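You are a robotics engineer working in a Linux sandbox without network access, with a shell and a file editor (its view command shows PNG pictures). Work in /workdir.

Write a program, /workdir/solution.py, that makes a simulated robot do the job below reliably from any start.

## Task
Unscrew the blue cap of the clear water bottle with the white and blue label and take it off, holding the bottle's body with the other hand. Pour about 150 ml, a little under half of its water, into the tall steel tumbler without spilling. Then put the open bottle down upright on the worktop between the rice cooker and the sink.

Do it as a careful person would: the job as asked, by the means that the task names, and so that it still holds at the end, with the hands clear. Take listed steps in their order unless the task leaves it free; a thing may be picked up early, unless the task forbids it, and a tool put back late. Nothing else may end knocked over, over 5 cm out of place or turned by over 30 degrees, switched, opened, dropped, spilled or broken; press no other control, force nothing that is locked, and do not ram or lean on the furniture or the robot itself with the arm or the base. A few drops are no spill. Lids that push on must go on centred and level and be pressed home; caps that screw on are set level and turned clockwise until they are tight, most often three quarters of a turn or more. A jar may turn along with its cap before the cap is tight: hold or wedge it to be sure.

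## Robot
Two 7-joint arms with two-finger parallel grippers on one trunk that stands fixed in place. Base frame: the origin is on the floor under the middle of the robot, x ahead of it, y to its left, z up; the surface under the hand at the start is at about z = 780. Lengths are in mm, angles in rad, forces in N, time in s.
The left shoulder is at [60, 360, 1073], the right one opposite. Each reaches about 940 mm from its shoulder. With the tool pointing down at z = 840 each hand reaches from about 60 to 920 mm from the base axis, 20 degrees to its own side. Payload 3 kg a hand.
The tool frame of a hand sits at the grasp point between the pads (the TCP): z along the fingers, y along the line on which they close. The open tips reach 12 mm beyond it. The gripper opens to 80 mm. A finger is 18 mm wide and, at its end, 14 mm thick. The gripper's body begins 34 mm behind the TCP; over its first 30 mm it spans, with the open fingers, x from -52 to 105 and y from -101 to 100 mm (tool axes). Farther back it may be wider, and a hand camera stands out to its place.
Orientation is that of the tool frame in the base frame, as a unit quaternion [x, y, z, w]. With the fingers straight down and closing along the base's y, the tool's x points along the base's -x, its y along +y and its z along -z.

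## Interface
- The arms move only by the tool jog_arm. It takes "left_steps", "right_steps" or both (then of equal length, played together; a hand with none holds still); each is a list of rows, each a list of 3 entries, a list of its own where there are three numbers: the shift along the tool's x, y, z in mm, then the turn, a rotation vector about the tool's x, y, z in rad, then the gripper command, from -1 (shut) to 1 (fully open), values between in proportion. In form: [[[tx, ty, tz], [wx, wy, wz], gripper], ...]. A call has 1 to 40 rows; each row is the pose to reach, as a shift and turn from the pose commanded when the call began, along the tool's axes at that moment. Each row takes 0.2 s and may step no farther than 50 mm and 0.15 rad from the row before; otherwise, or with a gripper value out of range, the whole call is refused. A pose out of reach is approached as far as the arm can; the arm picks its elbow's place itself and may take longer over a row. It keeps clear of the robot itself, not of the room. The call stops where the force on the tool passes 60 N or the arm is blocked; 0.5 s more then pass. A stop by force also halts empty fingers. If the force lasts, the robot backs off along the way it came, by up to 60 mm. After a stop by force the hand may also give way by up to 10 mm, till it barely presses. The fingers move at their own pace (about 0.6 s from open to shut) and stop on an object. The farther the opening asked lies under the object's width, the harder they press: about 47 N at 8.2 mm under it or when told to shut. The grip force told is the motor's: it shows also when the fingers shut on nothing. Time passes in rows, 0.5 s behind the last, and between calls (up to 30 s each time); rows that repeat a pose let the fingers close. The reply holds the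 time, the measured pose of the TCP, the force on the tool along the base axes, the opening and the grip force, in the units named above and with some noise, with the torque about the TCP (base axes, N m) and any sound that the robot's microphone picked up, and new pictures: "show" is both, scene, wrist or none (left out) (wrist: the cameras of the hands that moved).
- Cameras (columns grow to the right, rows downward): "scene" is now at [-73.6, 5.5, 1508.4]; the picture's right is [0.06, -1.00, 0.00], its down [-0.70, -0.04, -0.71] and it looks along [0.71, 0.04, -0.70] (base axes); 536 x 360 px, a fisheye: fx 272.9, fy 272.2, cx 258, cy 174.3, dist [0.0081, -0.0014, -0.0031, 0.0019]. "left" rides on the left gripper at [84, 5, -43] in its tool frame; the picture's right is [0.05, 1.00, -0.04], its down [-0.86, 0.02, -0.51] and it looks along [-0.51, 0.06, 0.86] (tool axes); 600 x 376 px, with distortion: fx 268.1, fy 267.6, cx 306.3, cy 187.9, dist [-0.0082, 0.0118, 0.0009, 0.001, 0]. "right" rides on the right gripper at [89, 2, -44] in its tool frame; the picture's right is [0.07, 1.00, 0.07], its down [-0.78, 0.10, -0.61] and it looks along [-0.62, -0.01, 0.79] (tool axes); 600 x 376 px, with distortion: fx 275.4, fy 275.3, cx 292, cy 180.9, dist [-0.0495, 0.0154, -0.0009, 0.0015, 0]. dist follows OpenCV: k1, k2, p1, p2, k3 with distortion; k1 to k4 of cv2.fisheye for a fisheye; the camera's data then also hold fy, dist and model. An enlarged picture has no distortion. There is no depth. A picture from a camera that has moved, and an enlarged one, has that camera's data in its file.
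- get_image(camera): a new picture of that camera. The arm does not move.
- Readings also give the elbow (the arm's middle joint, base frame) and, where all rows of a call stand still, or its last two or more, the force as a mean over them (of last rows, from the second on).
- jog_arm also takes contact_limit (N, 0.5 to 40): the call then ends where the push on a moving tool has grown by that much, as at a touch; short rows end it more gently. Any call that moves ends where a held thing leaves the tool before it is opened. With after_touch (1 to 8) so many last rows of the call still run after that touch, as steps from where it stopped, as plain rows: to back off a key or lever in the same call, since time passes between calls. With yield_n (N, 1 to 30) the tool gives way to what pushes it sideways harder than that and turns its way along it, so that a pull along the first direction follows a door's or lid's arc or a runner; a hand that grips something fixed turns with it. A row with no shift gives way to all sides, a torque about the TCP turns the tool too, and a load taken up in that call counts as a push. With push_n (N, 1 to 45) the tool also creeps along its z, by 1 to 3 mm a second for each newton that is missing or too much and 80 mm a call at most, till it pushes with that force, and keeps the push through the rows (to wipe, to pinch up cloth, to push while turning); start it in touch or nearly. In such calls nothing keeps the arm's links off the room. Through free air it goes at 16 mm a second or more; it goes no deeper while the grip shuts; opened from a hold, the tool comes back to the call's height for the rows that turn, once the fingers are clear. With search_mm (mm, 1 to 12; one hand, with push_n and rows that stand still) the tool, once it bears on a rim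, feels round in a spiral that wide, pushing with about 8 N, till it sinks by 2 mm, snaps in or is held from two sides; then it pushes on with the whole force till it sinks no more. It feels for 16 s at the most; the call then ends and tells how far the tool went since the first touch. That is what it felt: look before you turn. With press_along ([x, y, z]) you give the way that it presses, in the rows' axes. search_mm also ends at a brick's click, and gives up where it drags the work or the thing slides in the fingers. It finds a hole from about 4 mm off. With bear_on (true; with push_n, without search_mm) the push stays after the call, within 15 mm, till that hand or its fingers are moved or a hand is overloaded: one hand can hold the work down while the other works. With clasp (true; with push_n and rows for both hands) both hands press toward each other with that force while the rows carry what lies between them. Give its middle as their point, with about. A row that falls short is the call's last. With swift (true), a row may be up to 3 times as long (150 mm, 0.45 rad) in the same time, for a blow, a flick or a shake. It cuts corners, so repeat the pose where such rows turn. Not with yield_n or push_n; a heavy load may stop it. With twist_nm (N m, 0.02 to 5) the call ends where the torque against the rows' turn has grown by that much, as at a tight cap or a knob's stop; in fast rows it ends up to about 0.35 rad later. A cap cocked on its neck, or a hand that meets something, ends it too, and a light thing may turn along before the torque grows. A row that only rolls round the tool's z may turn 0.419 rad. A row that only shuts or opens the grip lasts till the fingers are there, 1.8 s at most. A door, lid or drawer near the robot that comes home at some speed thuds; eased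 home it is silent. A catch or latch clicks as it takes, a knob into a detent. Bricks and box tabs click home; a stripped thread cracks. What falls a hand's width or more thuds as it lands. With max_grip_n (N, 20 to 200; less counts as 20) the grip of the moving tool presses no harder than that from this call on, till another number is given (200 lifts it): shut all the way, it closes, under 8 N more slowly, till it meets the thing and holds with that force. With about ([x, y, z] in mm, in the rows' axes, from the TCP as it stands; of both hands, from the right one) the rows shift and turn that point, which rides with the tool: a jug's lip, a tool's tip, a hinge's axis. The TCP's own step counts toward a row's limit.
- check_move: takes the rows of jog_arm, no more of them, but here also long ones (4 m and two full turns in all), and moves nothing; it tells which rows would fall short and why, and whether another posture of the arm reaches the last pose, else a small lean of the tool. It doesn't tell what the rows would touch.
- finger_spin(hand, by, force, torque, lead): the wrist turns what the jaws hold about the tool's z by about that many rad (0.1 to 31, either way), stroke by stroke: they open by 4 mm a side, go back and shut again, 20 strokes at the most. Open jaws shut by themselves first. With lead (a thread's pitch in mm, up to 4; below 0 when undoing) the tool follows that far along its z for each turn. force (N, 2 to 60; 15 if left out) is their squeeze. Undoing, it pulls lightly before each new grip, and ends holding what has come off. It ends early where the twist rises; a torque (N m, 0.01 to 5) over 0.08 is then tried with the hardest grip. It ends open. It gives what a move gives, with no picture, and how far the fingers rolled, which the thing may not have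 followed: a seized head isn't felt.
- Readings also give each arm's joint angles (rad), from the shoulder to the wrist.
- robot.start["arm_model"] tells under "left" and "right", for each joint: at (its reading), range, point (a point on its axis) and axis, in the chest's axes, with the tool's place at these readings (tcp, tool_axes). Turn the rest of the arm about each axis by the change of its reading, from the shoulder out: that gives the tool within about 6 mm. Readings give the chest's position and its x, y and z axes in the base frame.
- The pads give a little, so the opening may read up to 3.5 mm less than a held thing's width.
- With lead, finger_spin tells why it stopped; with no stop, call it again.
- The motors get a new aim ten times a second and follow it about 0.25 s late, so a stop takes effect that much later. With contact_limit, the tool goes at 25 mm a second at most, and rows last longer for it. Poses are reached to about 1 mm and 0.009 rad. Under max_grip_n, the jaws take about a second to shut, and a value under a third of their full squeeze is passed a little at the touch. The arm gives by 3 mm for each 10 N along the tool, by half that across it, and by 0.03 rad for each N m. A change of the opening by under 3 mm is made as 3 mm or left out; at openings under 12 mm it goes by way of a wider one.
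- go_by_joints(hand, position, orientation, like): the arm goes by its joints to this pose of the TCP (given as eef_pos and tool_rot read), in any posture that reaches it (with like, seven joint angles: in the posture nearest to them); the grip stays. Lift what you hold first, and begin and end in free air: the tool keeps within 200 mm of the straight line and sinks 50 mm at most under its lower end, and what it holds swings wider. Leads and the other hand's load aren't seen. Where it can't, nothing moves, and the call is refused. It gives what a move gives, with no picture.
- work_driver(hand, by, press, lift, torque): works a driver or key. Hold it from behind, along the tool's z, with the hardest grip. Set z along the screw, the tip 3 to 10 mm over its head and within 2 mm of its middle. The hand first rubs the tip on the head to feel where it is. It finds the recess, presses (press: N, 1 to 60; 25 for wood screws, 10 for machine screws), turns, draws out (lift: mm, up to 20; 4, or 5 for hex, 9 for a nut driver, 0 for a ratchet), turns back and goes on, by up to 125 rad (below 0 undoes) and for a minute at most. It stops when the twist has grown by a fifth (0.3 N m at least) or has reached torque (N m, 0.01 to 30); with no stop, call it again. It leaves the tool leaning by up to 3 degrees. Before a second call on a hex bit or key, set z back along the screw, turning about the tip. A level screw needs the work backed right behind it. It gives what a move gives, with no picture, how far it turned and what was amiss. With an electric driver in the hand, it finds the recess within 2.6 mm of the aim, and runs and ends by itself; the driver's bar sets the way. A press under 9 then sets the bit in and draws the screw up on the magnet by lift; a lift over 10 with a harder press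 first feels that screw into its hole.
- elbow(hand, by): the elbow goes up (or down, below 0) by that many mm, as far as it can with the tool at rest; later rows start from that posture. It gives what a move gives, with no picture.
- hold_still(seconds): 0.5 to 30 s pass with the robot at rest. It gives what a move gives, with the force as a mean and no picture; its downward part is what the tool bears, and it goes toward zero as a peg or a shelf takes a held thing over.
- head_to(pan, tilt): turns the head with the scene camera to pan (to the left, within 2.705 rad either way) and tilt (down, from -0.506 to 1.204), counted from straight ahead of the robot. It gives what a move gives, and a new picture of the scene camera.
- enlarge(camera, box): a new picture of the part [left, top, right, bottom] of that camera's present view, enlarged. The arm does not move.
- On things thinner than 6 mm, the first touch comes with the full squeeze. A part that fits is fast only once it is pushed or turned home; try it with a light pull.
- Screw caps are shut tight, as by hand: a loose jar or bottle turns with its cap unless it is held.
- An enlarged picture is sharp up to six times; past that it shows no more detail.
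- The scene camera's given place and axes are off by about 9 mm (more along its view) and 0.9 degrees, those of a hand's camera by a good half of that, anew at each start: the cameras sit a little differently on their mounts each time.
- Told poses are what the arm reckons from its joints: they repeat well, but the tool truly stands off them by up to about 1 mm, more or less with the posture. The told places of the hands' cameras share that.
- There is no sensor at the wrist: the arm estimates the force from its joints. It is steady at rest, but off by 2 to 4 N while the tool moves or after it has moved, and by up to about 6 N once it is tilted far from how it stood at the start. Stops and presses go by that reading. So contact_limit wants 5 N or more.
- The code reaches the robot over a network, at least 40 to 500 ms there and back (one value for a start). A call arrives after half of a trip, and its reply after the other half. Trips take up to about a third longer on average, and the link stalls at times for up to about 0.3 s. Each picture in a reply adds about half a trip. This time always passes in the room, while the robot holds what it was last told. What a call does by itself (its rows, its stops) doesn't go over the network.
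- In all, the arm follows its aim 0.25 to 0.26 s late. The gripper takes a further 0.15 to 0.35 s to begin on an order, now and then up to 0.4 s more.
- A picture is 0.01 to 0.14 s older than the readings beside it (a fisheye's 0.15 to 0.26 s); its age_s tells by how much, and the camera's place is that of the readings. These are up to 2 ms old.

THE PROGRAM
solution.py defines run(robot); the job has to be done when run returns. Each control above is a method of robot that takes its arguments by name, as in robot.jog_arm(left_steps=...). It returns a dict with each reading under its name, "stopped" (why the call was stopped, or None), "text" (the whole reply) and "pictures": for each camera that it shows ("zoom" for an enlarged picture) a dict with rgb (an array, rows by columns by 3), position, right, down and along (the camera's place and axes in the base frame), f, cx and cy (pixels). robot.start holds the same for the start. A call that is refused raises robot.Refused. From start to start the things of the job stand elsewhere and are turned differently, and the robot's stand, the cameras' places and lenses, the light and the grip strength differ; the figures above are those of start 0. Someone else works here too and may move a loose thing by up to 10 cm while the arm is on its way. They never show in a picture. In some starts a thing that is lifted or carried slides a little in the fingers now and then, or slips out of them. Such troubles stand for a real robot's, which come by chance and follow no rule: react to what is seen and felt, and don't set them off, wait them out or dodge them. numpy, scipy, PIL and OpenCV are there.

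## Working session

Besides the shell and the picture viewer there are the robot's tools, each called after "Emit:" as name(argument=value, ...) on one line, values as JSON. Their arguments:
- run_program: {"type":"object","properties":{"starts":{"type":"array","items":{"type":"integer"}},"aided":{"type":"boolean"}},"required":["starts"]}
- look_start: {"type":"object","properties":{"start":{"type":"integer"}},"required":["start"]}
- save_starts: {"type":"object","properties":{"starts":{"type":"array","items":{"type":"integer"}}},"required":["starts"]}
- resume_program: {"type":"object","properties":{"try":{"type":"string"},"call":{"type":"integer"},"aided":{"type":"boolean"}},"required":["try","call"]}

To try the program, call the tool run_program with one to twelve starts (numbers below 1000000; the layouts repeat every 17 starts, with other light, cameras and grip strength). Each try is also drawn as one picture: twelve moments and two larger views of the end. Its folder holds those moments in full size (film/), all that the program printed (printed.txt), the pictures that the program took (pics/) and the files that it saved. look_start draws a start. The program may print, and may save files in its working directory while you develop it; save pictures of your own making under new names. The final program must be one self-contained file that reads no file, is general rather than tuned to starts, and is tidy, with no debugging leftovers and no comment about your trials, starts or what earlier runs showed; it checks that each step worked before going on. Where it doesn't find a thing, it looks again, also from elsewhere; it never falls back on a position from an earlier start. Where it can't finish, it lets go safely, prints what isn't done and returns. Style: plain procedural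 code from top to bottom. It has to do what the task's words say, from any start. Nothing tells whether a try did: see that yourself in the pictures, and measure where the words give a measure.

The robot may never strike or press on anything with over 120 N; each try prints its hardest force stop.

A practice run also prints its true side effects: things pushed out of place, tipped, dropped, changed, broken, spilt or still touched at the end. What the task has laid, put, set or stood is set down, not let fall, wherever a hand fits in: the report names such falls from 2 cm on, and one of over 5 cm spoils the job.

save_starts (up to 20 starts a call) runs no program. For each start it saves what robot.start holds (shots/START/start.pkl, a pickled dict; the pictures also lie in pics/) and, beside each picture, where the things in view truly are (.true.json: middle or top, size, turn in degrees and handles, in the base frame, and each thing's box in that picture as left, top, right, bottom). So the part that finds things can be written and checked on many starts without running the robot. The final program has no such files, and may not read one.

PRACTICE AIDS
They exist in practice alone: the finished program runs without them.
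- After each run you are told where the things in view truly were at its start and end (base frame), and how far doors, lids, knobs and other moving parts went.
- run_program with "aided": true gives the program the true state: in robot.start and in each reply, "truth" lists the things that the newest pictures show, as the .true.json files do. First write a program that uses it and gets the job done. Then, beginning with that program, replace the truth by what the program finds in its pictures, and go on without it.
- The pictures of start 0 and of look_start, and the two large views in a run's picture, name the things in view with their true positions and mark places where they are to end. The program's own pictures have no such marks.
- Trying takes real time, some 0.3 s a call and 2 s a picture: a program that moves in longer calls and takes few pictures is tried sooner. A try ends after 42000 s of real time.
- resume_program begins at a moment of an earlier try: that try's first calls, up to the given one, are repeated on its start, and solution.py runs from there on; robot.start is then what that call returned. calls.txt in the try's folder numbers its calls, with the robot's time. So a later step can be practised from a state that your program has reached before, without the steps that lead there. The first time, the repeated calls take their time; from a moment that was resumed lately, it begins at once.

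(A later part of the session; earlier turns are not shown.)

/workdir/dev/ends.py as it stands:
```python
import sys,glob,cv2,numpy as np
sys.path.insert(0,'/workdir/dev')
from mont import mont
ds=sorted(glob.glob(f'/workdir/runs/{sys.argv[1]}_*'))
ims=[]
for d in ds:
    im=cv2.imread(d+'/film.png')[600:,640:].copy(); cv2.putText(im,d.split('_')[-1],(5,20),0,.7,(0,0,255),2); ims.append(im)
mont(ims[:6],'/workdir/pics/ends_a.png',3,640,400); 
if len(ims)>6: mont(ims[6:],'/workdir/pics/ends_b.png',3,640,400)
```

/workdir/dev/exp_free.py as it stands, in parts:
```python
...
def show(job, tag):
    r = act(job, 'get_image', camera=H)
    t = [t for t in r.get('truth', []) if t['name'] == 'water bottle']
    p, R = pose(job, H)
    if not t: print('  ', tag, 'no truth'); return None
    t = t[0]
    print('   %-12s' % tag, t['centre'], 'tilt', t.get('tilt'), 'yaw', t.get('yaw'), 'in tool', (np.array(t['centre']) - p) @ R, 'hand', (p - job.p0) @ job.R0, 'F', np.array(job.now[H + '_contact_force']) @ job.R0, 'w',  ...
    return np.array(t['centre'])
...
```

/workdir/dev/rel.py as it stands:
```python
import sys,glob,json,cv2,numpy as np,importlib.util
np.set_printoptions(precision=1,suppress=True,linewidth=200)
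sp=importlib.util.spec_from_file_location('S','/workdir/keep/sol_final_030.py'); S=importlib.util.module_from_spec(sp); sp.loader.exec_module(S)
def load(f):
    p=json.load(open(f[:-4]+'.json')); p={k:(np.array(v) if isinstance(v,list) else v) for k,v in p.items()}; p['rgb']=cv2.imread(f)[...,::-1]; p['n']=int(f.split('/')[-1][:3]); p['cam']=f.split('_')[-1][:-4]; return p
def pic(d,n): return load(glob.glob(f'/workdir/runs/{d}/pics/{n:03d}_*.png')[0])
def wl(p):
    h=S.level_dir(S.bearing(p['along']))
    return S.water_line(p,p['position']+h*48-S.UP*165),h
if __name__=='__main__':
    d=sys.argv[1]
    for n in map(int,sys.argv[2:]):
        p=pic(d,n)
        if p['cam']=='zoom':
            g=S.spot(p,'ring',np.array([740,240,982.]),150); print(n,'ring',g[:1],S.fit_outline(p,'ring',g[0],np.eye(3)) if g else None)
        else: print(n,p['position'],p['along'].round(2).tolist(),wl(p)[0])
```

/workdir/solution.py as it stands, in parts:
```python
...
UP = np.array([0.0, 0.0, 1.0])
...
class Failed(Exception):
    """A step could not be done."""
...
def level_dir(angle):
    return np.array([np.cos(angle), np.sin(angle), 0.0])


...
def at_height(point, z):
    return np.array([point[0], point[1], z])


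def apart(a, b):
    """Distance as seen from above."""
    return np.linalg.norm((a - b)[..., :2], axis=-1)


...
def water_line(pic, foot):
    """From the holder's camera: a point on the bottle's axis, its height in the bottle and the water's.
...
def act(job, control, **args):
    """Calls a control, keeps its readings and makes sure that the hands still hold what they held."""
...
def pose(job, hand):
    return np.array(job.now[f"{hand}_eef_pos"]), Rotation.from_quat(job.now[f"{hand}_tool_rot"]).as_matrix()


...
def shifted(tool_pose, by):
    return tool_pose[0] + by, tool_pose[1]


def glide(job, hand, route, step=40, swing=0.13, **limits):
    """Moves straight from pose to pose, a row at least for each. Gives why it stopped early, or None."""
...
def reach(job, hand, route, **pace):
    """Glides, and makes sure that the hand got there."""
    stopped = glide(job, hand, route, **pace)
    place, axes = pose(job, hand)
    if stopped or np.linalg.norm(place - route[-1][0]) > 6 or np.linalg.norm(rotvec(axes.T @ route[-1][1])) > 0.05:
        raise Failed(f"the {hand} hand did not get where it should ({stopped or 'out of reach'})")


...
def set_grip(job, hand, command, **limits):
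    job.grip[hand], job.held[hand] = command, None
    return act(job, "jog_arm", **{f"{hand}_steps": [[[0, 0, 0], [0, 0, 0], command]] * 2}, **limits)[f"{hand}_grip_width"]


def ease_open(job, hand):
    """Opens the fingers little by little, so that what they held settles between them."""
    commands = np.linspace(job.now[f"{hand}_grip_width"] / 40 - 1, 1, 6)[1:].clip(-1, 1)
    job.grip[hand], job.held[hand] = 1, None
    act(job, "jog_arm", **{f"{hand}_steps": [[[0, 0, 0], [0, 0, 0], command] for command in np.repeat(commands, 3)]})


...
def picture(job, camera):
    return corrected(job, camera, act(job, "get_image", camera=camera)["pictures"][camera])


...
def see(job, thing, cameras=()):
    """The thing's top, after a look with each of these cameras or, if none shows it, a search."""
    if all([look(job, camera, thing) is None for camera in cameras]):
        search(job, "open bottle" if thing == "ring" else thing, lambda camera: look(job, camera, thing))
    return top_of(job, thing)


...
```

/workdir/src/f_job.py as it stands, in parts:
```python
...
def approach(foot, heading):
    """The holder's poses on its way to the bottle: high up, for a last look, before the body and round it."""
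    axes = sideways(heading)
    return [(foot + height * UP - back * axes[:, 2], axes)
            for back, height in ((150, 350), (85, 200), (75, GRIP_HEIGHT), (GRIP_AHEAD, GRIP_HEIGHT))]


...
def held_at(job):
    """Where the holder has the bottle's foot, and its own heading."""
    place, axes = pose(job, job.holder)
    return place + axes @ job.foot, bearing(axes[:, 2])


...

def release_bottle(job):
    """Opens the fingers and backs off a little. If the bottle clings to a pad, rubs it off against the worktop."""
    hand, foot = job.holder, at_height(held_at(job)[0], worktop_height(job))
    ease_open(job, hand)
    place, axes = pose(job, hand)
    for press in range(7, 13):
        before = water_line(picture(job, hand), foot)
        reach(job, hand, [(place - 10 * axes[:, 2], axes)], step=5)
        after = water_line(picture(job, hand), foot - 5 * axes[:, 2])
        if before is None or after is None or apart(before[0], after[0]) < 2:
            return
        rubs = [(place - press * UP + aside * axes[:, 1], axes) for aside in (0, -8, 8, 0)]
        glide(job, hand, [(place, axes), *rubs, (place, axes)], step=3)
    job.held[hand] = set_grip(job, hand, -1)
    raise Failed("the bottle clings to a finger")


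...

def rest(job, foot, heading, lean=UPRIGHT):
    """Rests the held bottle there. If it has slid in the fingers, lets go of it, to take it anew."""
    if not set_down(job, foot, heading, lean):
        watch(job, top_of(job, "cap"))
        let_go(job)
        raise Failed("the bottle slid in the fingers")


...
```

```bash
cd /workdir && python3 - <<'E'
import json,glob
for s in (0,1,5):
    f=glob.glob(f'shots/{s}/pics/*scene*.true.json')[0]
    d=json.load(open(f)); d=d if isinstance(d,list) else d.get('things',d)
    print(s,[t for t in d if 'worktop' in str(t.get('name'))])
E
python3 - <<'E'
p='/workdir/src/f_job.py'
s=open(p).read()
i=s.index('def release_bottle(job):'); j=s.index('def rest(job')
s=s[:i]+'''def centre_fingers(job):
    """Moves the open holder sideways if the bottle is near one of its pads. Gives by how much."""
    place, axes = pose(job, job.holder)
    seen = water_line(picture(job, job.holder), at_height(place + axes @ job.squint, worktop_height(job)))
    aside = 0 if seen is None else (seen[0] - place) @ axes[:, 1] - job.squint[1]
    print("   aside", seen is not None, round(aside, 1))  # DEV
    if abs(aside) < 4:
        return 0
    reach(job, job.holder, [(place + aside * axes[:, 1], axes)], step=3)
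    return aside


def release_bottle(job):
    """Opens the fingers clear of the bottle. If it keeps following a pad, rubs it off against the worktop."""
    hand = job.holder
    ease_open(job, hand)
    for press in range(7, 13):
        aside = centre_fingers(job) and centre_fingers(job)
        if not aside:
            return
        place, axes = pose(job, hand)
        back = -np.sign(aside) * axes[:, 1]
        rub = [(place - down * UP + way * back, axes) for down, way in ((press, 0), (press, 18), (press, 12), (0, 12))]
        glide(job, hand, rub, step=3)
    job.held[hand] = set_grip(job, hand, -1)
    raise Failed("the bottle clings to a finger")


def let_go(job):
    """Leaves the bottle standing and backs away. Tells if it is then seen there."""
    hand = job.holder
    release_bottle(job)
    foot, heading = held_at(job)
    reach(job, hand, [shifted(pose(job, hand), -way * level_dir(heading)) for way in (5, 15, 75)], step=15)
    near = approach(at_height(foot, worktop_height(job)), heading)[1]
    reach(job, hand, [near, shifted(near, 60 * UP - 50 * level_dir(heading))])
    return apart(see(job, job.mark, [hand]), foot) < 40


'''+s[j:]
open(p,'w').write(s)
E
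cat > dev/mkfree.sh <<'E'
#!/bin/bash
cd /workdir; cat src/{a_head,b_vision,c_water,d_arms,e_look,f_job}.py dev/exp_free.py - > solution.py; python3 -m py_compile solution.py
E
dev/mkfree.sh <<'E'
def trial(job):
    global worktop_height
    c = show(job, 'held')
    worktop_height = lambda job: c[2] - 104
    place, axes = pose(job, H)
    point = water_line(act(job, 'get_image', camera=H)['pictures'][H], at_height(place, c[2] - 104))[0]
    job.beliefs = [(0, np.zeros(24), None)]
    job.squint = (at_height(point, place[2]) - place) @ axes - [0, 0, 2.5]
    release_bottle(job)
    show(job, 'released')
    reach(job, H, [shifted(pose(job, H), -way * axes[:, 2]) for way in (5, 15, 75)], step=15)
    show(job, 'back')
E
grep -n "^#" runs/029_start215/log.txt | tail -12 | cut -c1-170;  grep -n "^#" runs/029_start27/log.txt | tail -9 | cut -c1-170; head -3 runs/024_start127/calls.txt; grep -n "^#" runs/018_start127/log.txt | tail -6 | cut -c1-170; tail -16 runs/032_start5001/calls.txt
```

```text
0 [{'name': 'back worktop', 'top': [777.0, 165.0, 780.0], 'size': [660.0, 300.0], 'yaw': -97.0}]
1 [{'name': 'back worktop', 'top': [348.0, 723.0, 774.0], 'size': [660.0, 300.0], 'yaw': -46.0}]
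5 [{'name': 'back worktop', 'top': [741.0, 254.0, 785.0], 'size': [660.0, 300.0], 'yaw': -94.0}]
136:#95 jog_arm left rows 15 t=120.9 real 103 [712.8, 325.8, 1067.7] q [ 0.82  0.27 -0.6   2.15 -2.01  1.03 -0.6 ] F [6.1, 1.1, -3.8] w 59.4 29.8 
138:#96 hold_still left rows 0 t=122.5 real 4 [712.9, 326.3, 1067.2] q [ 0.82  0.27 -0.6   2.15 -2.02  1.03 -0.59] F [5.9, 0.6, -3.6] w 59.4 30.1 
146:#100 jog_arm left rows 4 t=124.9 real 4 [656.0, 327.9, 1066.7] q [ 0.85  0.07 -0.6   2.39 -2.19  1.09 -0.53] F [5.7, 1.1, -2.9] w 59.4 29.6 
148:#101 hold_still left rows 0 t=126.5 real 5 [656.1, 328.5, 1067.5] q [ 0.85  0.07 -0.6   2.39 -2.19  1.09 -0.53] F [5.5, 1.0, -2.8] w 59.4 29.7 
153:#103 jog_arm left rows 9 t=129.4 real 7 [655.9, 329.4, 888.7] q [ 0.83  0.58 -0.53  2.29 -2.15  1.15 -0.13] F [5.3, 0.8, -3.1] w 59.6 29.7 
155:#104 jog_arm left rows 19 t=133.1 real 10 [657.4, 329.1, 858.9] q [ 0.81  0.67 -0.5   2.25 -2.14  1.16 -0.07] F [4.5, 0.7, 0.4] w 59.6 29.2 ["stopped in row 15 (left 
157:#105 jog_arm left rows 15 t=141.7 real 20 [656.9, 329.1, 858.9] q [ 0.81  0.67 -0.5   2.25 -2.14  1.16 -0.07] F [4.3, 0.6, 0.8] w 80.1 0.1 
161:#107 jog_arm left rows 3 t=143.5 real 3 [649.0, 323.9, 858.9] q [ 0.82  0.66 -0.49  2.27 -2.12  1.18 -0.07] F [5.2, 0.5, -0.6] w 80.1 0.3 
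165:#109 jog_arm left rows 22 t=149.1 real 10 [655.8, 329.4, 858.8] q [ 0.8   0.67 -0.5   2.25 -2.14  1.17 -0.07] F [5.7, -0.3, -0.2] w 80.1 0.1 
169:#111 jog_arm left rows 2 t=150.6 real 2 [649.3, 323.6, 859.0] q [ 0.81  0.66 -0.49  2.27 -2.12  1.18 -0.07] F [6.6, 0.7, -0.4] w 80.1 0.0 
172:#113 jog_arm left rows 5 t=152.6 real 2 [593.4, 289.4, 859.1] q [ 0.91  0.58 -0.44  2.4  -2.03  1.27 -0.08] F [4.9, 0.3, -0.2] w 80.1 0.0 
173:#114 jog_arm left rows 5 t=154.2 real 2 [543.4, 261.5, 1039.2] q [ 0.99 -0.1  -0.46  2.67 -2.    1.35 -0.53] F [5.9, -0.5, -0.3] w 80.1 0.1 
169:#117 hold_still left rows 0 t=191.4 real 3 [682.1, 283.0, 1062.3] q [ 1.05  0.19 -0.76  2.28 -2.17  1.   -0.49] F [0.2, -2.0, -2.7] w 60.3 38.0 
174:#119 jog_arm left rows 9 t=194.2 real 5 [682.7, 282.7, 882.7] q [ 0.95  0.69 -0.61  2.17 -2.12  1.06 -0.11] F [1.2, -5.2, -0.8] w 60.3 37.4 
176:#120 jog_arm left rows 19 t=197.8 real 7 [682.9, 282.2, 853.2] q [ 0.92  0.77 -0.58  2.14 -2.1   1.07 -0.07] F [1.3, -3.2, -0.5] w 60.3 37.8 ["stopped in row 15 (left
178:#121 jog_arm left rows 15 t=201.3 real 30 [682.2, 281.8, 852.9] q [ 0.92  0.77 -0.58  2.14 -2.1   1.07 -0.07] F [3.2, -2.6, -0.4] w 80.0 0.1 
182:#123 jog_arm left rows 3 t=202.9 real 3 [673.9, 277.8, 853.2] q [ 0.94  0.75 -0.57  2.16 -2.09  1.09 -0.07] F [2.0, -2.2, 0.2] w 80.0 0.0 
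186:#125 jog_arm left rows 22 t=208.2 real 10 [681.7, 281.6, 852.5] q [ 0.92  0.76 -0.57  2.14 -2.1   1.08 -0.07] F [1.6, -2.9, 0.6] w 80.0 0.2 
190:#127 jog_arm left rows 2 t=209.6 real 2 [673.3, 277.0, 853.2] q [ 0.93  0.75 -0.57  2.16 -2.09  1.09 -0.07] F [2.7, -3.0, 0.5] w 80.0 0.1 
193:#129 jog_arm left rows 5 t=211.6 real 2 [615.0, 247.2, 853.5] q [ 1.03  0.67 -0.53  2.3  -2.01  1.18 -0.07] F [2.1, -2.9, 0.6] w 80.0 0.1 
194:#130 jog_arm left rows 6 t=213.3 real 2 [563.5, 219.8, 1034.5] q [ 1.17 -0.01 -0.59  2.57 -2.02  1.3  -0.52] F [0.5, -3.1, 0.1] w 80.0 0.1 
1 0.1 s get_image
2 0.6 s enlarge
3 1.0 s get_image
247:#148 hold_still left rows 0 t=187.8 real 3 [685.4, 326.6, 886.8] q [ 0.94  0.71 -0.68  2.18 -2.1   1.02 -0.09] F [-2.1, 1.4, -1.9] w 58.5 36.0 
251:#150 jog_arm left rows 2 t=189.4 real 3 [686.2, 327.3, 875.8] q [ 0.93  0.74 -0.67  2.16 -2.09  1.02 -0.08] F [-2.1, 2.2, -0.7] w 58.5 36.2 
253:#151 jog_arm left rows 14 t=192.2 real 5 [686.8, 327.1, 855.2] q [ 0.93  0.8  -0.66  2.13 -2.07  1.02 -0.05] F [-1.6, 2.2, 2.0] w 58.5 36.7 ["stopped in row 11 (left 
255:#152 jog_arm left rows 15 t=196.5 real 7 [686.8, 327.0, 855.3] q [ 0.93  0.8  -0.66  2.13 -2.07  1.02 -0.05] F [-1.5, 2.2, 2.5] w 79.5 0.0 
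257:#153 jog_arm left rows 6 t=198.4 real 3 [622.5, 288.6, 855.6] q [ 1.05  0.7  -0.62  2.3  -1.98  1.12 -0.06] F [-0.5, 1.8, 1.5] w 79.5 0.0 
258:#154 jog_arm left rows 5 t=200.1 real 2 [571.7, 256.5, 1032.6] q [ 1.24 -0.   -0.73  2.57 -2.01  1.3  -0.51] F [-1.0, 2.8, -0.7] w 79.5 0.0 
101 158.3 s hold_still
102 158.6 s get_image
103 161.7 s jog_arm
104 165.5 s jog_arm
105 169.3 s jog_arm
106 169.7 s get_image
107 171.6 s jog_arm
108 171.9 s get_image
109 177.6 s jog_arm
110 177.9 s get_image
111 179.8 s jog_arm
112 180.2 s get_image
113 182.4 s jog_arm
114 184.3 s jog_arm
115 184.6 s get_image
116 185.1 s enlarge
```

Emit:
resume_program(try="032_start358", call=115, aided=true)

```text
start 358: the program ran to its end; ended at 190 s after 10 calls; force stops 0; side effects: none; picture: runs/034_start358/film.png
truly, at the start (base frame, mm): water bottle middle [530.0, 468.0, 878.0], turned 75.0 degrees; steel tumbler middle [612.0, 816.0, 869.0], turned 159.0 degrees; back worktop top [348.0, 723.0, 774.0], turned -46.0 degrees; water bottle cap middle [530.0, 468.0, 978.0], turned 75.0 degrees
truly, at the end (base frame, mm): water bottle middle [303.0, 694.0, 878.0], turned 125.0 degrees; steel tumbler middle [612.0, 816.0, 869.0], turned 159.0 degrees; back worktop top [348.0, 723.0, 774.0], turned -46.0 degrees; water bottle cap middle [655.0, 225.0, 782.0], turned -106.0 degrees
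truly, parts that move: rice cooker cook lever slides from 0 (shut) to 16 (open) mm: -0 at the start, -0 to -0 on the way, -0 at the end
   start        [313.0, 701.0, 879.0] tilt 2 yaw 125.0 in tool [8.1 0.1 3. ] hand [0. 0. 0.] F [-3.9  1.1 -1.9] w 60.0
   held         [313.0, 701.0, 879.0] tilt 2 yaw 125.0 in tool [8.1 0.1 3. ] hand [0. 0. 0.] F [-3.9  1.1 -1.9] w 60.0
   water_line [ -7.5   8.5 110.2] 0.093 [ -5.6   5.9 112.5] 0.034
   depth 47.0 0.087 0.029
   water_line [ -8.5  -3.5 111.5] 0.095 [ -7.   -4.8 113. ] 0.034
   depth 46.25 0.068 0.031
   aside True -9.6
   water_line [ -2.4  -0.1 111. ] 0.097 [ -2.8  -0.1 111.2] 0.031
   depth 46.0 0.092 0.034
   aside True -2.6
   released     [303.0, 694.0, 878.0] tilt 0 yaw 125.0 in tool [ 7.1 -2.3  2.7] hand [-0.4 -9.8 -0.3] F [-3.7  2.1 -2.8] w 80.0
   back         [303.0, 694.0, 878.0] tilt 0 yaw 125.0 in tool [ 6.7 -1.6 77.7] hand [  0.  -10.4 -75.3] F [-3.1  1.9 -3.3] w 80.0
```

```bash
cd /workdir && grep " 197.8 " runs/029_start27/calls.txt; grep " 133.1 " runs/029_start215/calls.txt; grep " 192.2 " runs/018_start127/calls.txt
```

```text
120 197.8 s jog_arm
104 133.1 s jog_arm
151 192.2 s jog_arm
```

Emit:
resume_program(try="018_start127", call=151, aided=true)

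```text
start 127: the program ran to its end; ended at 202 s after 8 calls; force stops 0; side effects: none; picture: runs/035_start127/film.png
truly, at the start (base frame, mm): water bottle middle [715.0, -2.0, 876.0], turned 175.0 degrees; steel tumbler middle [829.0, 181.0, 867.0], turned -39.0 degrees; back worktop top [722.0, 300.0, 772.0], turned -86.0 degrees; water bottle cap middle [715.0, -2.0, 975.0], turned 175.0 degrees
truly, at the end (base frame, mm): water bottle middle [687.0, 329.0, 876.0], turned -169.0 degrees; steel tumbler middle [829.0, 181.0, 867.0], turned -39.0 degrees; back worktop top [722.0, 300.0, 772.0], turned -86.0 degrees; water bottle cap middle [705.0, 9.0, 780.0], turned 47.0 degrees; soup pot lid middle [934.0, 503.0, 896.0], turned -15.0 degrees; soup pot middle [934.0, 503.0, 824.0], turned -15.0 degrees; rice cooker cook lever middle [784.0, 704.0, 871.0], slid to -0.0 (shut 0.0, open 16.0)
truly, parts that move: rice cooker cook lever slides from 0 (shut) to 16 (open) mm: -0 at the start, -0 to -0 on the way, -0 at the end; sink cupboard left door turns from 0 (shut) to 100 (open) degrees: 0 at the start, 0 to 0 on the way, 0 at the end
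   start        [687.0, 327.0, 876.0] tilt 1 yaw -169.0 in tool [20.8  0.3 -0.1] hand [0. 0. 0.] F [ 2.  -2.7 -0.2] w 58.5
   held         [687.0, 327.0, 876.0] tilt 1 yaw -169.0 in tool [20.8  0.3 -0.1] hand [0. 0. 0.] F [ 2.  -2.7 -0.2] w 58.5
   water_line [  3.4   3.9 120.3] 0.178 [  0.9   2.2 121.9] 0.046
   depth 42.5 0.067 0.046
   water_line [ -0.2   1.1 121.8] 0.164 [ -1.2   0.4 122.9] 0.045
   depth 41.25 0.061 0.039
   aside True -1.4
   released     [687.0, 329.0, 876.0] tilt 0 yaw -169.0 in tool [20.7 -1.4  0.9] hand [ 0.1 -0.1  0.1] F [ 2.4 -2.6 -0.2] w 79.5
   back         [687.0, 329.0, 876.0] tilt 0 yaw -169.0 in tool [20.4 -1.5 76. ] hand [  0.3  -0.  -75.1] F [ 1.2 -2.7  1.1] w 79.5
```

Emit:
resume_program(try="029_start215", call=104, aided=true)

```text
start 215: the program ran to its end; ended at 147 s after 10 calls; force stops 0; side effects: none; picture: runs/036_start215/film.png
truly, at the start (base frame, mm): water bottle middle [646.0, 49.0, 883.0], turned -28.0 degrees; steel tumbler middle [966.0, 280.0, 874.0], turned -6.0 degrees; back worktop top [700.0, 329.0, 779.0], turned -87.0 degrees; water bottle cap middle [646.0, 49.0, 983.0], turned -28.0 degrees
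truly, at the end (base frame, mm): water bottle middle [652.0, 340.0, 883.0], turned -15.0 degrees; steel tumbler middle [966.0, 280.0, 874.0], turned -6.0 degrees; back worktop top [700.0, 329.0, 779.0], turned -87.0 degrees; water bottle cap middle [679.0, 1.0, 787.0], turned -162.0 degrees; soup pot lid middle [967.0, 488.0, 904.0], turned -62.0 degrees; soup pot middle [967.0, 488.0, 832.0], turned -62.0 degrees
truly, parts that move: rice cooker cook lever slides from 0 (shut) to 16 (open) mm: -0 at the start, -0 to -0 on the way, -0 at the end; sink cupboard left door turns from 0 (shut) to 100 (open) degrees: 0 at the start, 0 to 0 on the way, 0 at the end
   start        [660.0, 330.0, 883.0] tilt 0 yaw -14.0 in tool [24.1  0.3  2.7] hand [0. 0. 0.] F [0.4 1.7 4.2] w 59.6
   held         [660.0, 330.0, 883.0] tilt 0 yaw -14.0 in tool [24.1  0.3  2.7] hand [0. 0. 0.] F [0.4 1.7 4.2] w 59.6
   water_line [  1.5   3.3 126.7] 0.218 [  0.7   2.6 127.5] 0.047
   depth 43.75 0.079 0.033
   water_line [ -3.6   9.  126.8] 0.218 [ -4.4   8.1 127.5] 0.047
   depth 43.75 0.09 0.042
   aside True -9.7
   water_line [  0.4   3.  126.5] 0.214 [ -0.4   2.3 127.1] 0.046
   depth 43.75 0.071 0.036
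   aside True -2.5
   released     [652.0, 340.0, 883.0] tilt 0 yaw -15.0 in tool [23.5 -2.3  1.6] hand [  0.6 -10.1  -0.6] F [-0.2  2.6  4.6] w 79.6
   back         [652.0, 340.0, 883.0] tilt 0 yaw -15.0 in tool [23.5 -2.7 77. ] hand [  0.5  -9.6 -75.9] F [-0.9  1.9  5.9] w 79.6
```

Emit:
resume_program(try="032_start5001", call=104, aided=true)

```text
start 5001: the program ran to its end; ended at 195 s after 20 calls; force stops 0; side effects: none; picture: runs/037_start5001/film.png
truly, at the start (base frame, mm): water bottle middle [768.0, -89.0, 874.0], turned 34.0 degrees; steel tumbler middle [898.0, 68.0, 865.0], turned 32.0 degrees; back worktop top [803.0, 234.0, 770.0], turned -89.0 degrees; water bottle cap middle [768.0, -89.0, 974.0], turned 34.0 degrees
truly, at the end (base frame, mm): water bottle middle [776.0, 223.0, 874.0], turned 51.0 degrees; steel tumbler middle [898.0, 68.0, 865.0], turned 32.0 degrees; back worktop top [803.0, 234.0, 770.0], turned -89.0 degrees; water bottle cap middle [775.0, -86.0, 778.0], turned -95.0 degrees; soup pot lid middle [1062.0, 372.0, 895.0], turned -31.0 degrees; soup pot middle [1062.0, 372.0, 823.0], turned -31.0 degrees
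truly, parts that move: rice cooker cook lever slides from 0 (shut) to 16 (open) mm: -0 at the start, -0 to -0 on the way, -0 at the end; sink cupboard left door turns from 0 (shut) to 100 (open) degrees: 0 at the start, 0 to 0 on the way, 0 at the end
   start        [771.0, 242.0, 874.0] tilt 0 yaw 44.0 in tool [22.3  0.9  0.2] hand [0. 0. 0.] F [ 0.7 -4.7  0.1] w 60.5
   held         [771.0, 242.0, 874.0] tilt 0 yaw 44.0 in tool [22.3  0.9  0.2] hand [0. 0. 0.] F [ 0.7 -4.7  0.1] w 60.5
   water_line [ -0.3  -5.7 114. ] 0.155 [ -1.6  -6.3 115.2] 0.037
   depth 37.75 0.048 0.046
   water_line [  2.9  -8.8 114.1] 0.153 [  1.5  -9.  115.6] 0.036
   depth 42.75 0.047 0.024
   aside True 9.7
   water_line [  2.5  -8.9 114. ] 0.155 [  1.2  -9.1 115.6] 0.036
   depth 42.75 0.046 0.038
   aside True 9.6
   water_line [  3.1  -8.5 114. ] 0.156 [  1.5  -8.7 115.4] 0.036
   depth 42.75 0.049 0.019
   aside True 9.6
   water_line [  2.7  -9.1 114. ] 0.153 [  1.2  -9.3 115.7] 0.036
   depth 43.0 0.048 0.035
   aside True 10.0
   water_line [  1.9  -4.7 113.9] 0.152 [  0.7  -5.  115.3] 0.037
   depth 42.75 0.041 0.035
   aside True 5.6
   water_line [ -0.7   0.  113.7] 0.158 [ -2.   -0.4 115.4] 0.038
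   depth 42.75 0.045 0.023
   aside True 0.2
   released     [776.0, 223.0, 874.0] tilt 0 yaw 51.0 in tool [22.4  0.1 -3. ] hand [-0.5 20.  -0.3] F [ 3.  -4.1 -0.1] w 80.0
   back         [776.0, 223.0, 874.0] tilt 0 yaw 51.0 in tool [21.7  0.  72.8] hand [  0.3  20.1 -76.1] F [ 1.7 -3.3  0.1] w 80.0
```

```bash
cd /workdir; tail -14 solution.py | head -3; sed -n 86,161p runs/032_start341/calls.txt | tr '\n' ';' | sed 's/ s / /g'; echo; ns=$(ls runs/032_start341/pics | grep "left.png" | cut -c1-3 | awk '$1>55{print $1+0}'); python3 dev/rel.py 032_start341 $ns; python3 dev/ends.py 032
```

```text
    show(job, 'start')
    trial(job)
def trial(job):
86 115.2 jog_arm;87 117.2 jog_arm;88 117.3 get_image;89 117.6 enlarge;90 118.8 jog_arm;91 120.5 hold_still;92 120.6 get_image;93 124.3 jog_arm;94 125.9 hold_still;95 126.0 get_image;96 126.5 get_image;97 126.7 enlarge;98 129.3 jog_arm;99 131.0 hold_still;100 131.1 get_image;101 134.2 jog_arm;102 137.8 jog_arm;103 141.4 jog_arm;104 141.5 get_image;105 142.9 jog_arm;106 143.0 get_image;107 144.9 jog_arm;108 146.6 jog_arm;109 146.7 get_image;110 146.9 enlarge;111 148.5 jog_arm;112 148.6 get_image;113 148.9 enlarge;114 149.1 get_image;115 149.3 get_image;116 149.5 get_image;117 151.8 jog_arm;118 151.9 get_image;119 152.2 enlarge;120 153.7 jog_arm;121 153.8 get_image;122 155.5 jog_arm;123 155.6 get_image;124 157.8 jog_arm;125 157.9 get_image;126 159.7 jog_arm;127 159.8 get_image;128 160.1 enlarge;129 161.5 jog_arm;130 163.2 hold_still;131 163.3 get_image;132 167.0 jog_arm;133 168.6 hold_still;134 168.8 get_image;135 169.2 get_image;136 169.4 enlarge;137 169.6 get_image;138 169.9 enlarge;139 172.7 jog_arm;140 172.8 get_image;141 173.1 enlarge;142 174.8 jog_arm;143 183.2 jog_arm;144 186.7 jog_arm;145 188.3 hold_still;146 188.4 get_image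;147 189.0 get_image;148 189.3 enlarge;149 191.8 jog_arm;150 193.5 hold_still;151 193.6 get_image;152 196.4 jog_arm;153 199.9 jog_arm;154 205.0 jog_arm;155 205.1 get_image;156 206.5 jog_arm;157 206.6 get_image;158 208.6 jog_arm;159 210.3 jog_arm;160 210.4 get_image;161 210.6 enlarge;
56 [514.5 422.4 946.5] [0.2, 0.81, -0.55] (array([529.3, 472.6, 907.6]), None, None)
58 [514.5 422.2 946.6] [0.2, 0.81, -0.55] (array([529.6, 473. , 907.2]), None, None)
62 [514.8 422.8 976.2] [0.2, 0.81, -0.55] (array([529.7, 473.3, 936.9]), None, None)
66 [597.  220.8 976.5] [0.8, 0.24, -0.55] (array([649.1, 233.1, 929. ]), None, None)
85 [598.2 220.1 990.4] [0.8, 0.24, -0.55] (array([650.7, 232.9, 943.1]), None, None)
89 [366.4 692.3 990.4] [-0.48, 0.68, -0.55] (array([337.7, 737.9, 935.4]), None, None)
107 [365.6 692.3 991.9] [-0.48, 0.68, -0.55] (array([336.5, 737.4, 937. ]), None, None)
111 [ 424.2  595.2 1171. ] [-0.07, 0.83, -0.55] (array([ 422.7,  649. , 1109.5]), None, None)
117 [ 337.8  664.6 1171.7] [-0.49, 0.68, -0.55] (array([ 308.6,  709.6, 1109.9]), None, None)
122 [337.1 664.2 968.8] [-0.49, 0.68, -0.55] (array([305.1, 707.4, 907.4]), None, None)
124 [342.  655.5 969.2] [-0.49, 0.68, -0.55] (array([305.3, 707.4, 907.4]), None, None)
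127 [ 407.1  552.5 1125.6] [-0.49, 0.68, -0.55] None
130 [ 407.1  552.7 1125.2] [-0.49, 0.68, -0.55] None
135 [ 407.1  552.4 1125.1] [-0.49, 0.68, -0.55] None
137 [ 378.8  595.  1065.8] [-0.49, 0.68, -0.55] None
142 [334.  665.7 946. ] [-0.49, 0.67, -0.56] (array([305.3, 707.3, 907.4]), None, None)
145 [333.8 665.4 946. ] [-0.49, 0.67, -0.56] (array([305.8, 708.1, 907.1]), None, None)
151 [334.7 664.1 975.6] [-0.49, 0.68, -0.55] (array([306.8, 707.2, 936.2]), None, None)
155 [ 457.8  570.8 1157. ] [-0.18, 0.82, -0.55] (array([ 449.3,  620.9, 1117.5]), None, None)
156 [ 457.8  570.8 1157. ] [-0.18, 0.82, -0.55] (array([ 449.3,  620.7, 1117.6]), None, None)
168 [ 457.7  570.9 1155.6] [-0.18, 0.82, -0.54] (array([ 448.9,  622. , 1104.1]), 120.0, np.float64(82.0))
174 [ 364.4  692.8 1156. ] [-0.48, 0.68, -0.55] (array([ 337.7,  735.8, 1104. ]), 120.0, np.float64(82.25))
179 [364.1 692.1 947.3] [-0.47, 0.69, -0.55] (array([339.6, 736.7, 895.7]), 120.0, np.float64(82.5))
181 [369.3 683.1 947.1] [-0.47, 0.69, -0.55] (array([339.9, 736.6, 895.6]), 120.0, np.float64(82.5))
184 [ 434.9  579.  1125.5] [-0.48, 0.68, -0.55] None
```

Emit:
resume_program(try="029_start27", call=120, aided=true)

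```text
start 27: the program ran to its end; ended at 221 s after 20 calls; force stops 0; side effects: none; picture: runs/038_start27/film.png
truly, at the start (base frame, mm): water bottle middle [664.0, -36.0, 879.0], turned 157.0 degrees; steel tumbler middle [779.0, 158.0, 870.0], turned 164.0 degrees; back worktop top [719.0, 246.0, 775.0], turned -90.0 degrees; water bottle cap middle [664.0, -36.0, 978.0], turned 157.0 degrees
truly, at the end (base frame, mm): water bottle middle [670.0, 301.0, 879.0], turned -179.0 degrees; steel tumbler middle [779.0, 158.0, 870.0], turned 164.0 degrees; back worktop top [719.0, 246.0, 775.0], turned -90.0 degrees; water bottle cap middle [563.0, -46.0, 783.0], turned -8.0 degrees; soup pot lid middle [993.0, 422.0, 899.0], turned -49.0 degrees; soup pot middle [993.0, 422.0, 827.0], turned -49.0 degrees; rice cooker cook lever middle [807.0, 645.0, 874.0], slid to -0.0 (shut 0.0, open 16.0)
truly, parts that move: rice cooker cook lever slides from 0 (shut) to 16 (open) mm: -0 at the start, -0 to -0 on the way, -0 at the end
   start        [683.0, 282.0, 879.0] tilt 0 yaw -172.0 in tool [25.9 -0.1  0.1] hand [0. 0. 0.] F [-0.5  3.4 -0.3] w 60.3
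   held         [683.0, 282.0, 879.0] tilt 0 yaw -172.0 in tool [25.9 -0.1  0.1] hand [0. 0. 0.] F [-0.5  3.4 -0.3] w 60.3
   water_line [  7.2  -0.4 121.7] 0.218 [  5.8  -1.  122.6] 0.045
   depth 35.25 0.058 0.033
   water_line [ -3.4   8.9 121.4] 0.242 [ -4.7   8.  122.4] 0.044
   depth 36.25 0.03 0.03
   aside True -9.7
   water_line [ -4.4   7.8 121.5] 0.241 [ -5.6   7.1 122.4] 0.042
   depth 34.5 0.045 0.029
   aside True -9.1
   water_line [ -4.4   8.1 121.6] 0.228 [ -5.1   7.7 122.2] 0.042
   depth 40.0 0.031 0.022
   aside True -9.6
   water_line [ -5.6   7.  122. ] 0.234 [ -6.4   6.5 122.6] 0.041
   depth 36.25 0.035 0.029
   aside True -9.1
   water_line [ -5.    7.8 121.8] 0.234 [ -5.7   7.4 122.3] 0.042
   depth 37.25 0.053 0.035
   aside True -9.6
   water_line [ -0.5  -1.3 121.6] 0.24 [ -1.8  -1.8 122.5] 0.041
   depth 36.0 0.045 0.03
   aside True 0.7
   released     [670.0, 301.0, 879.0] tilt 0 yaw -179.0 in tool [26.   1.  -2.6] hand [ -0.2 -23.9  -0.2] F [-0.4  5.3 -0.7] w 80.0
   back         [670.0, 301.0, 879.0] tilt 0 yaw -179.0 in tool [25.7  0.2 72.2] hand [  0.2 -23.3 -75. ] F [-0.3  2.1  0.3] w 80.0
```

Emit:
resume_program(try="031_start5001", call=233, aided=true)

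```text
start 5001: the program ran to its end; ended at 354 s after 15 calls; force stops 0; side effects: none; picture: runs/039_start5001/film.png
truly, at the start (base frame, mm): water bottle middle [768.0, -89.0, 874.0], turned 34.0 degrees; steel tumbler middle [898.0, 68.0, 865.0], turned 32.0 degrees; back worktop top [803.0, 234.0, 770.0], turned -89.0 degrees; water bottle cap middle [768.0, -89.0, 974.0], turned 34.0 degrees
truly, at the end (base frame, mm): water bottle middle [763.0, 252.0, 874.0], turned 29.0 degrees; steel tumbler middle [898.0, 68.0, 865.0], turned 32.0 degrees; back worktop top [803.0, 234.0, 770.0], turned -89.0 degrees; water bottle cap middle [773.0, -86.0, 778.0], turned -95.0 degrees; soup pot lid middle [1062.0, 372.0, 895.0], turned -31.0 degrees; soup pot middle [1062.0, 372.0, 823.0], turned -31.0 degrees
truly, parts that move: rice cooker cook lever slides from 0 (shut) to 16 (open) mm: -0 at the start, -0 to -0 on the way, -0 at the end; sink cupboard left door turns from 0 (shut) to 100 (open) degrees: 0 at the start, 0 to 0 on the way, 0 at the end
   start        [770.0, 242.0, 874.0] tilt 0 yaw 40.0 in tool [23.8 -0.4  1.4] hand [0. 0. 0.] F [ 1.5 -2.6  1.2] w 59.5
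   held         [770.0, 242.0, 874.0] tilt 0 yaw 40.0 in tool [23.8 -0.4  1.4] hand [0. 0. 0.] F [ 1.5 -2.6  1.2] w 59.5
   water_line [  1.5  -4.7 113.8] 0.164 [ -0.2  -5.3 115.5] 0.038
   depth 43.75 0.048 0.047
   water_line [ -6.7   6.5 113.7] 0.163 [ -7.9   5.7 115.2] 0.038
   depth 43.5 0.044 0.021
   aside True -8.8
   water_line [ -7.    6.4 113.8] 0.162 [ -8.1   5.7 115.3] 0.038
   depth 43.25 0.043 0.022
   aside True -8.8
   water_line [ -2.7   5.3 113.6] 0.164 [ -4.    4.6 115.2] 0.039
   depth 43.5 0.043 0.024
   aside True -5.9
   water_line [ -0.3  -0.2 113.9] 0.162 [ -1.9  -0.8 115.5] 0.039
   depth 43.25 0.048 0.021
   aside True 0.0
   released     [763.0, 252.0, 874.0] tilt 0 yaw 29.0 in tool [24.3  0.1 -0.6] hand [ -0.5 -12.5  -0. ] F [ 2.  -2.6  0.6] w 79.8
   back         [763.0, 252.0, 874.0] tilt 0 yaw 29.0 in tool [23.3  0.4 74.5] hand [  0.5 -12.9 -75.1] F [ 2.8 -2.9 -0.4] w 79.8
```

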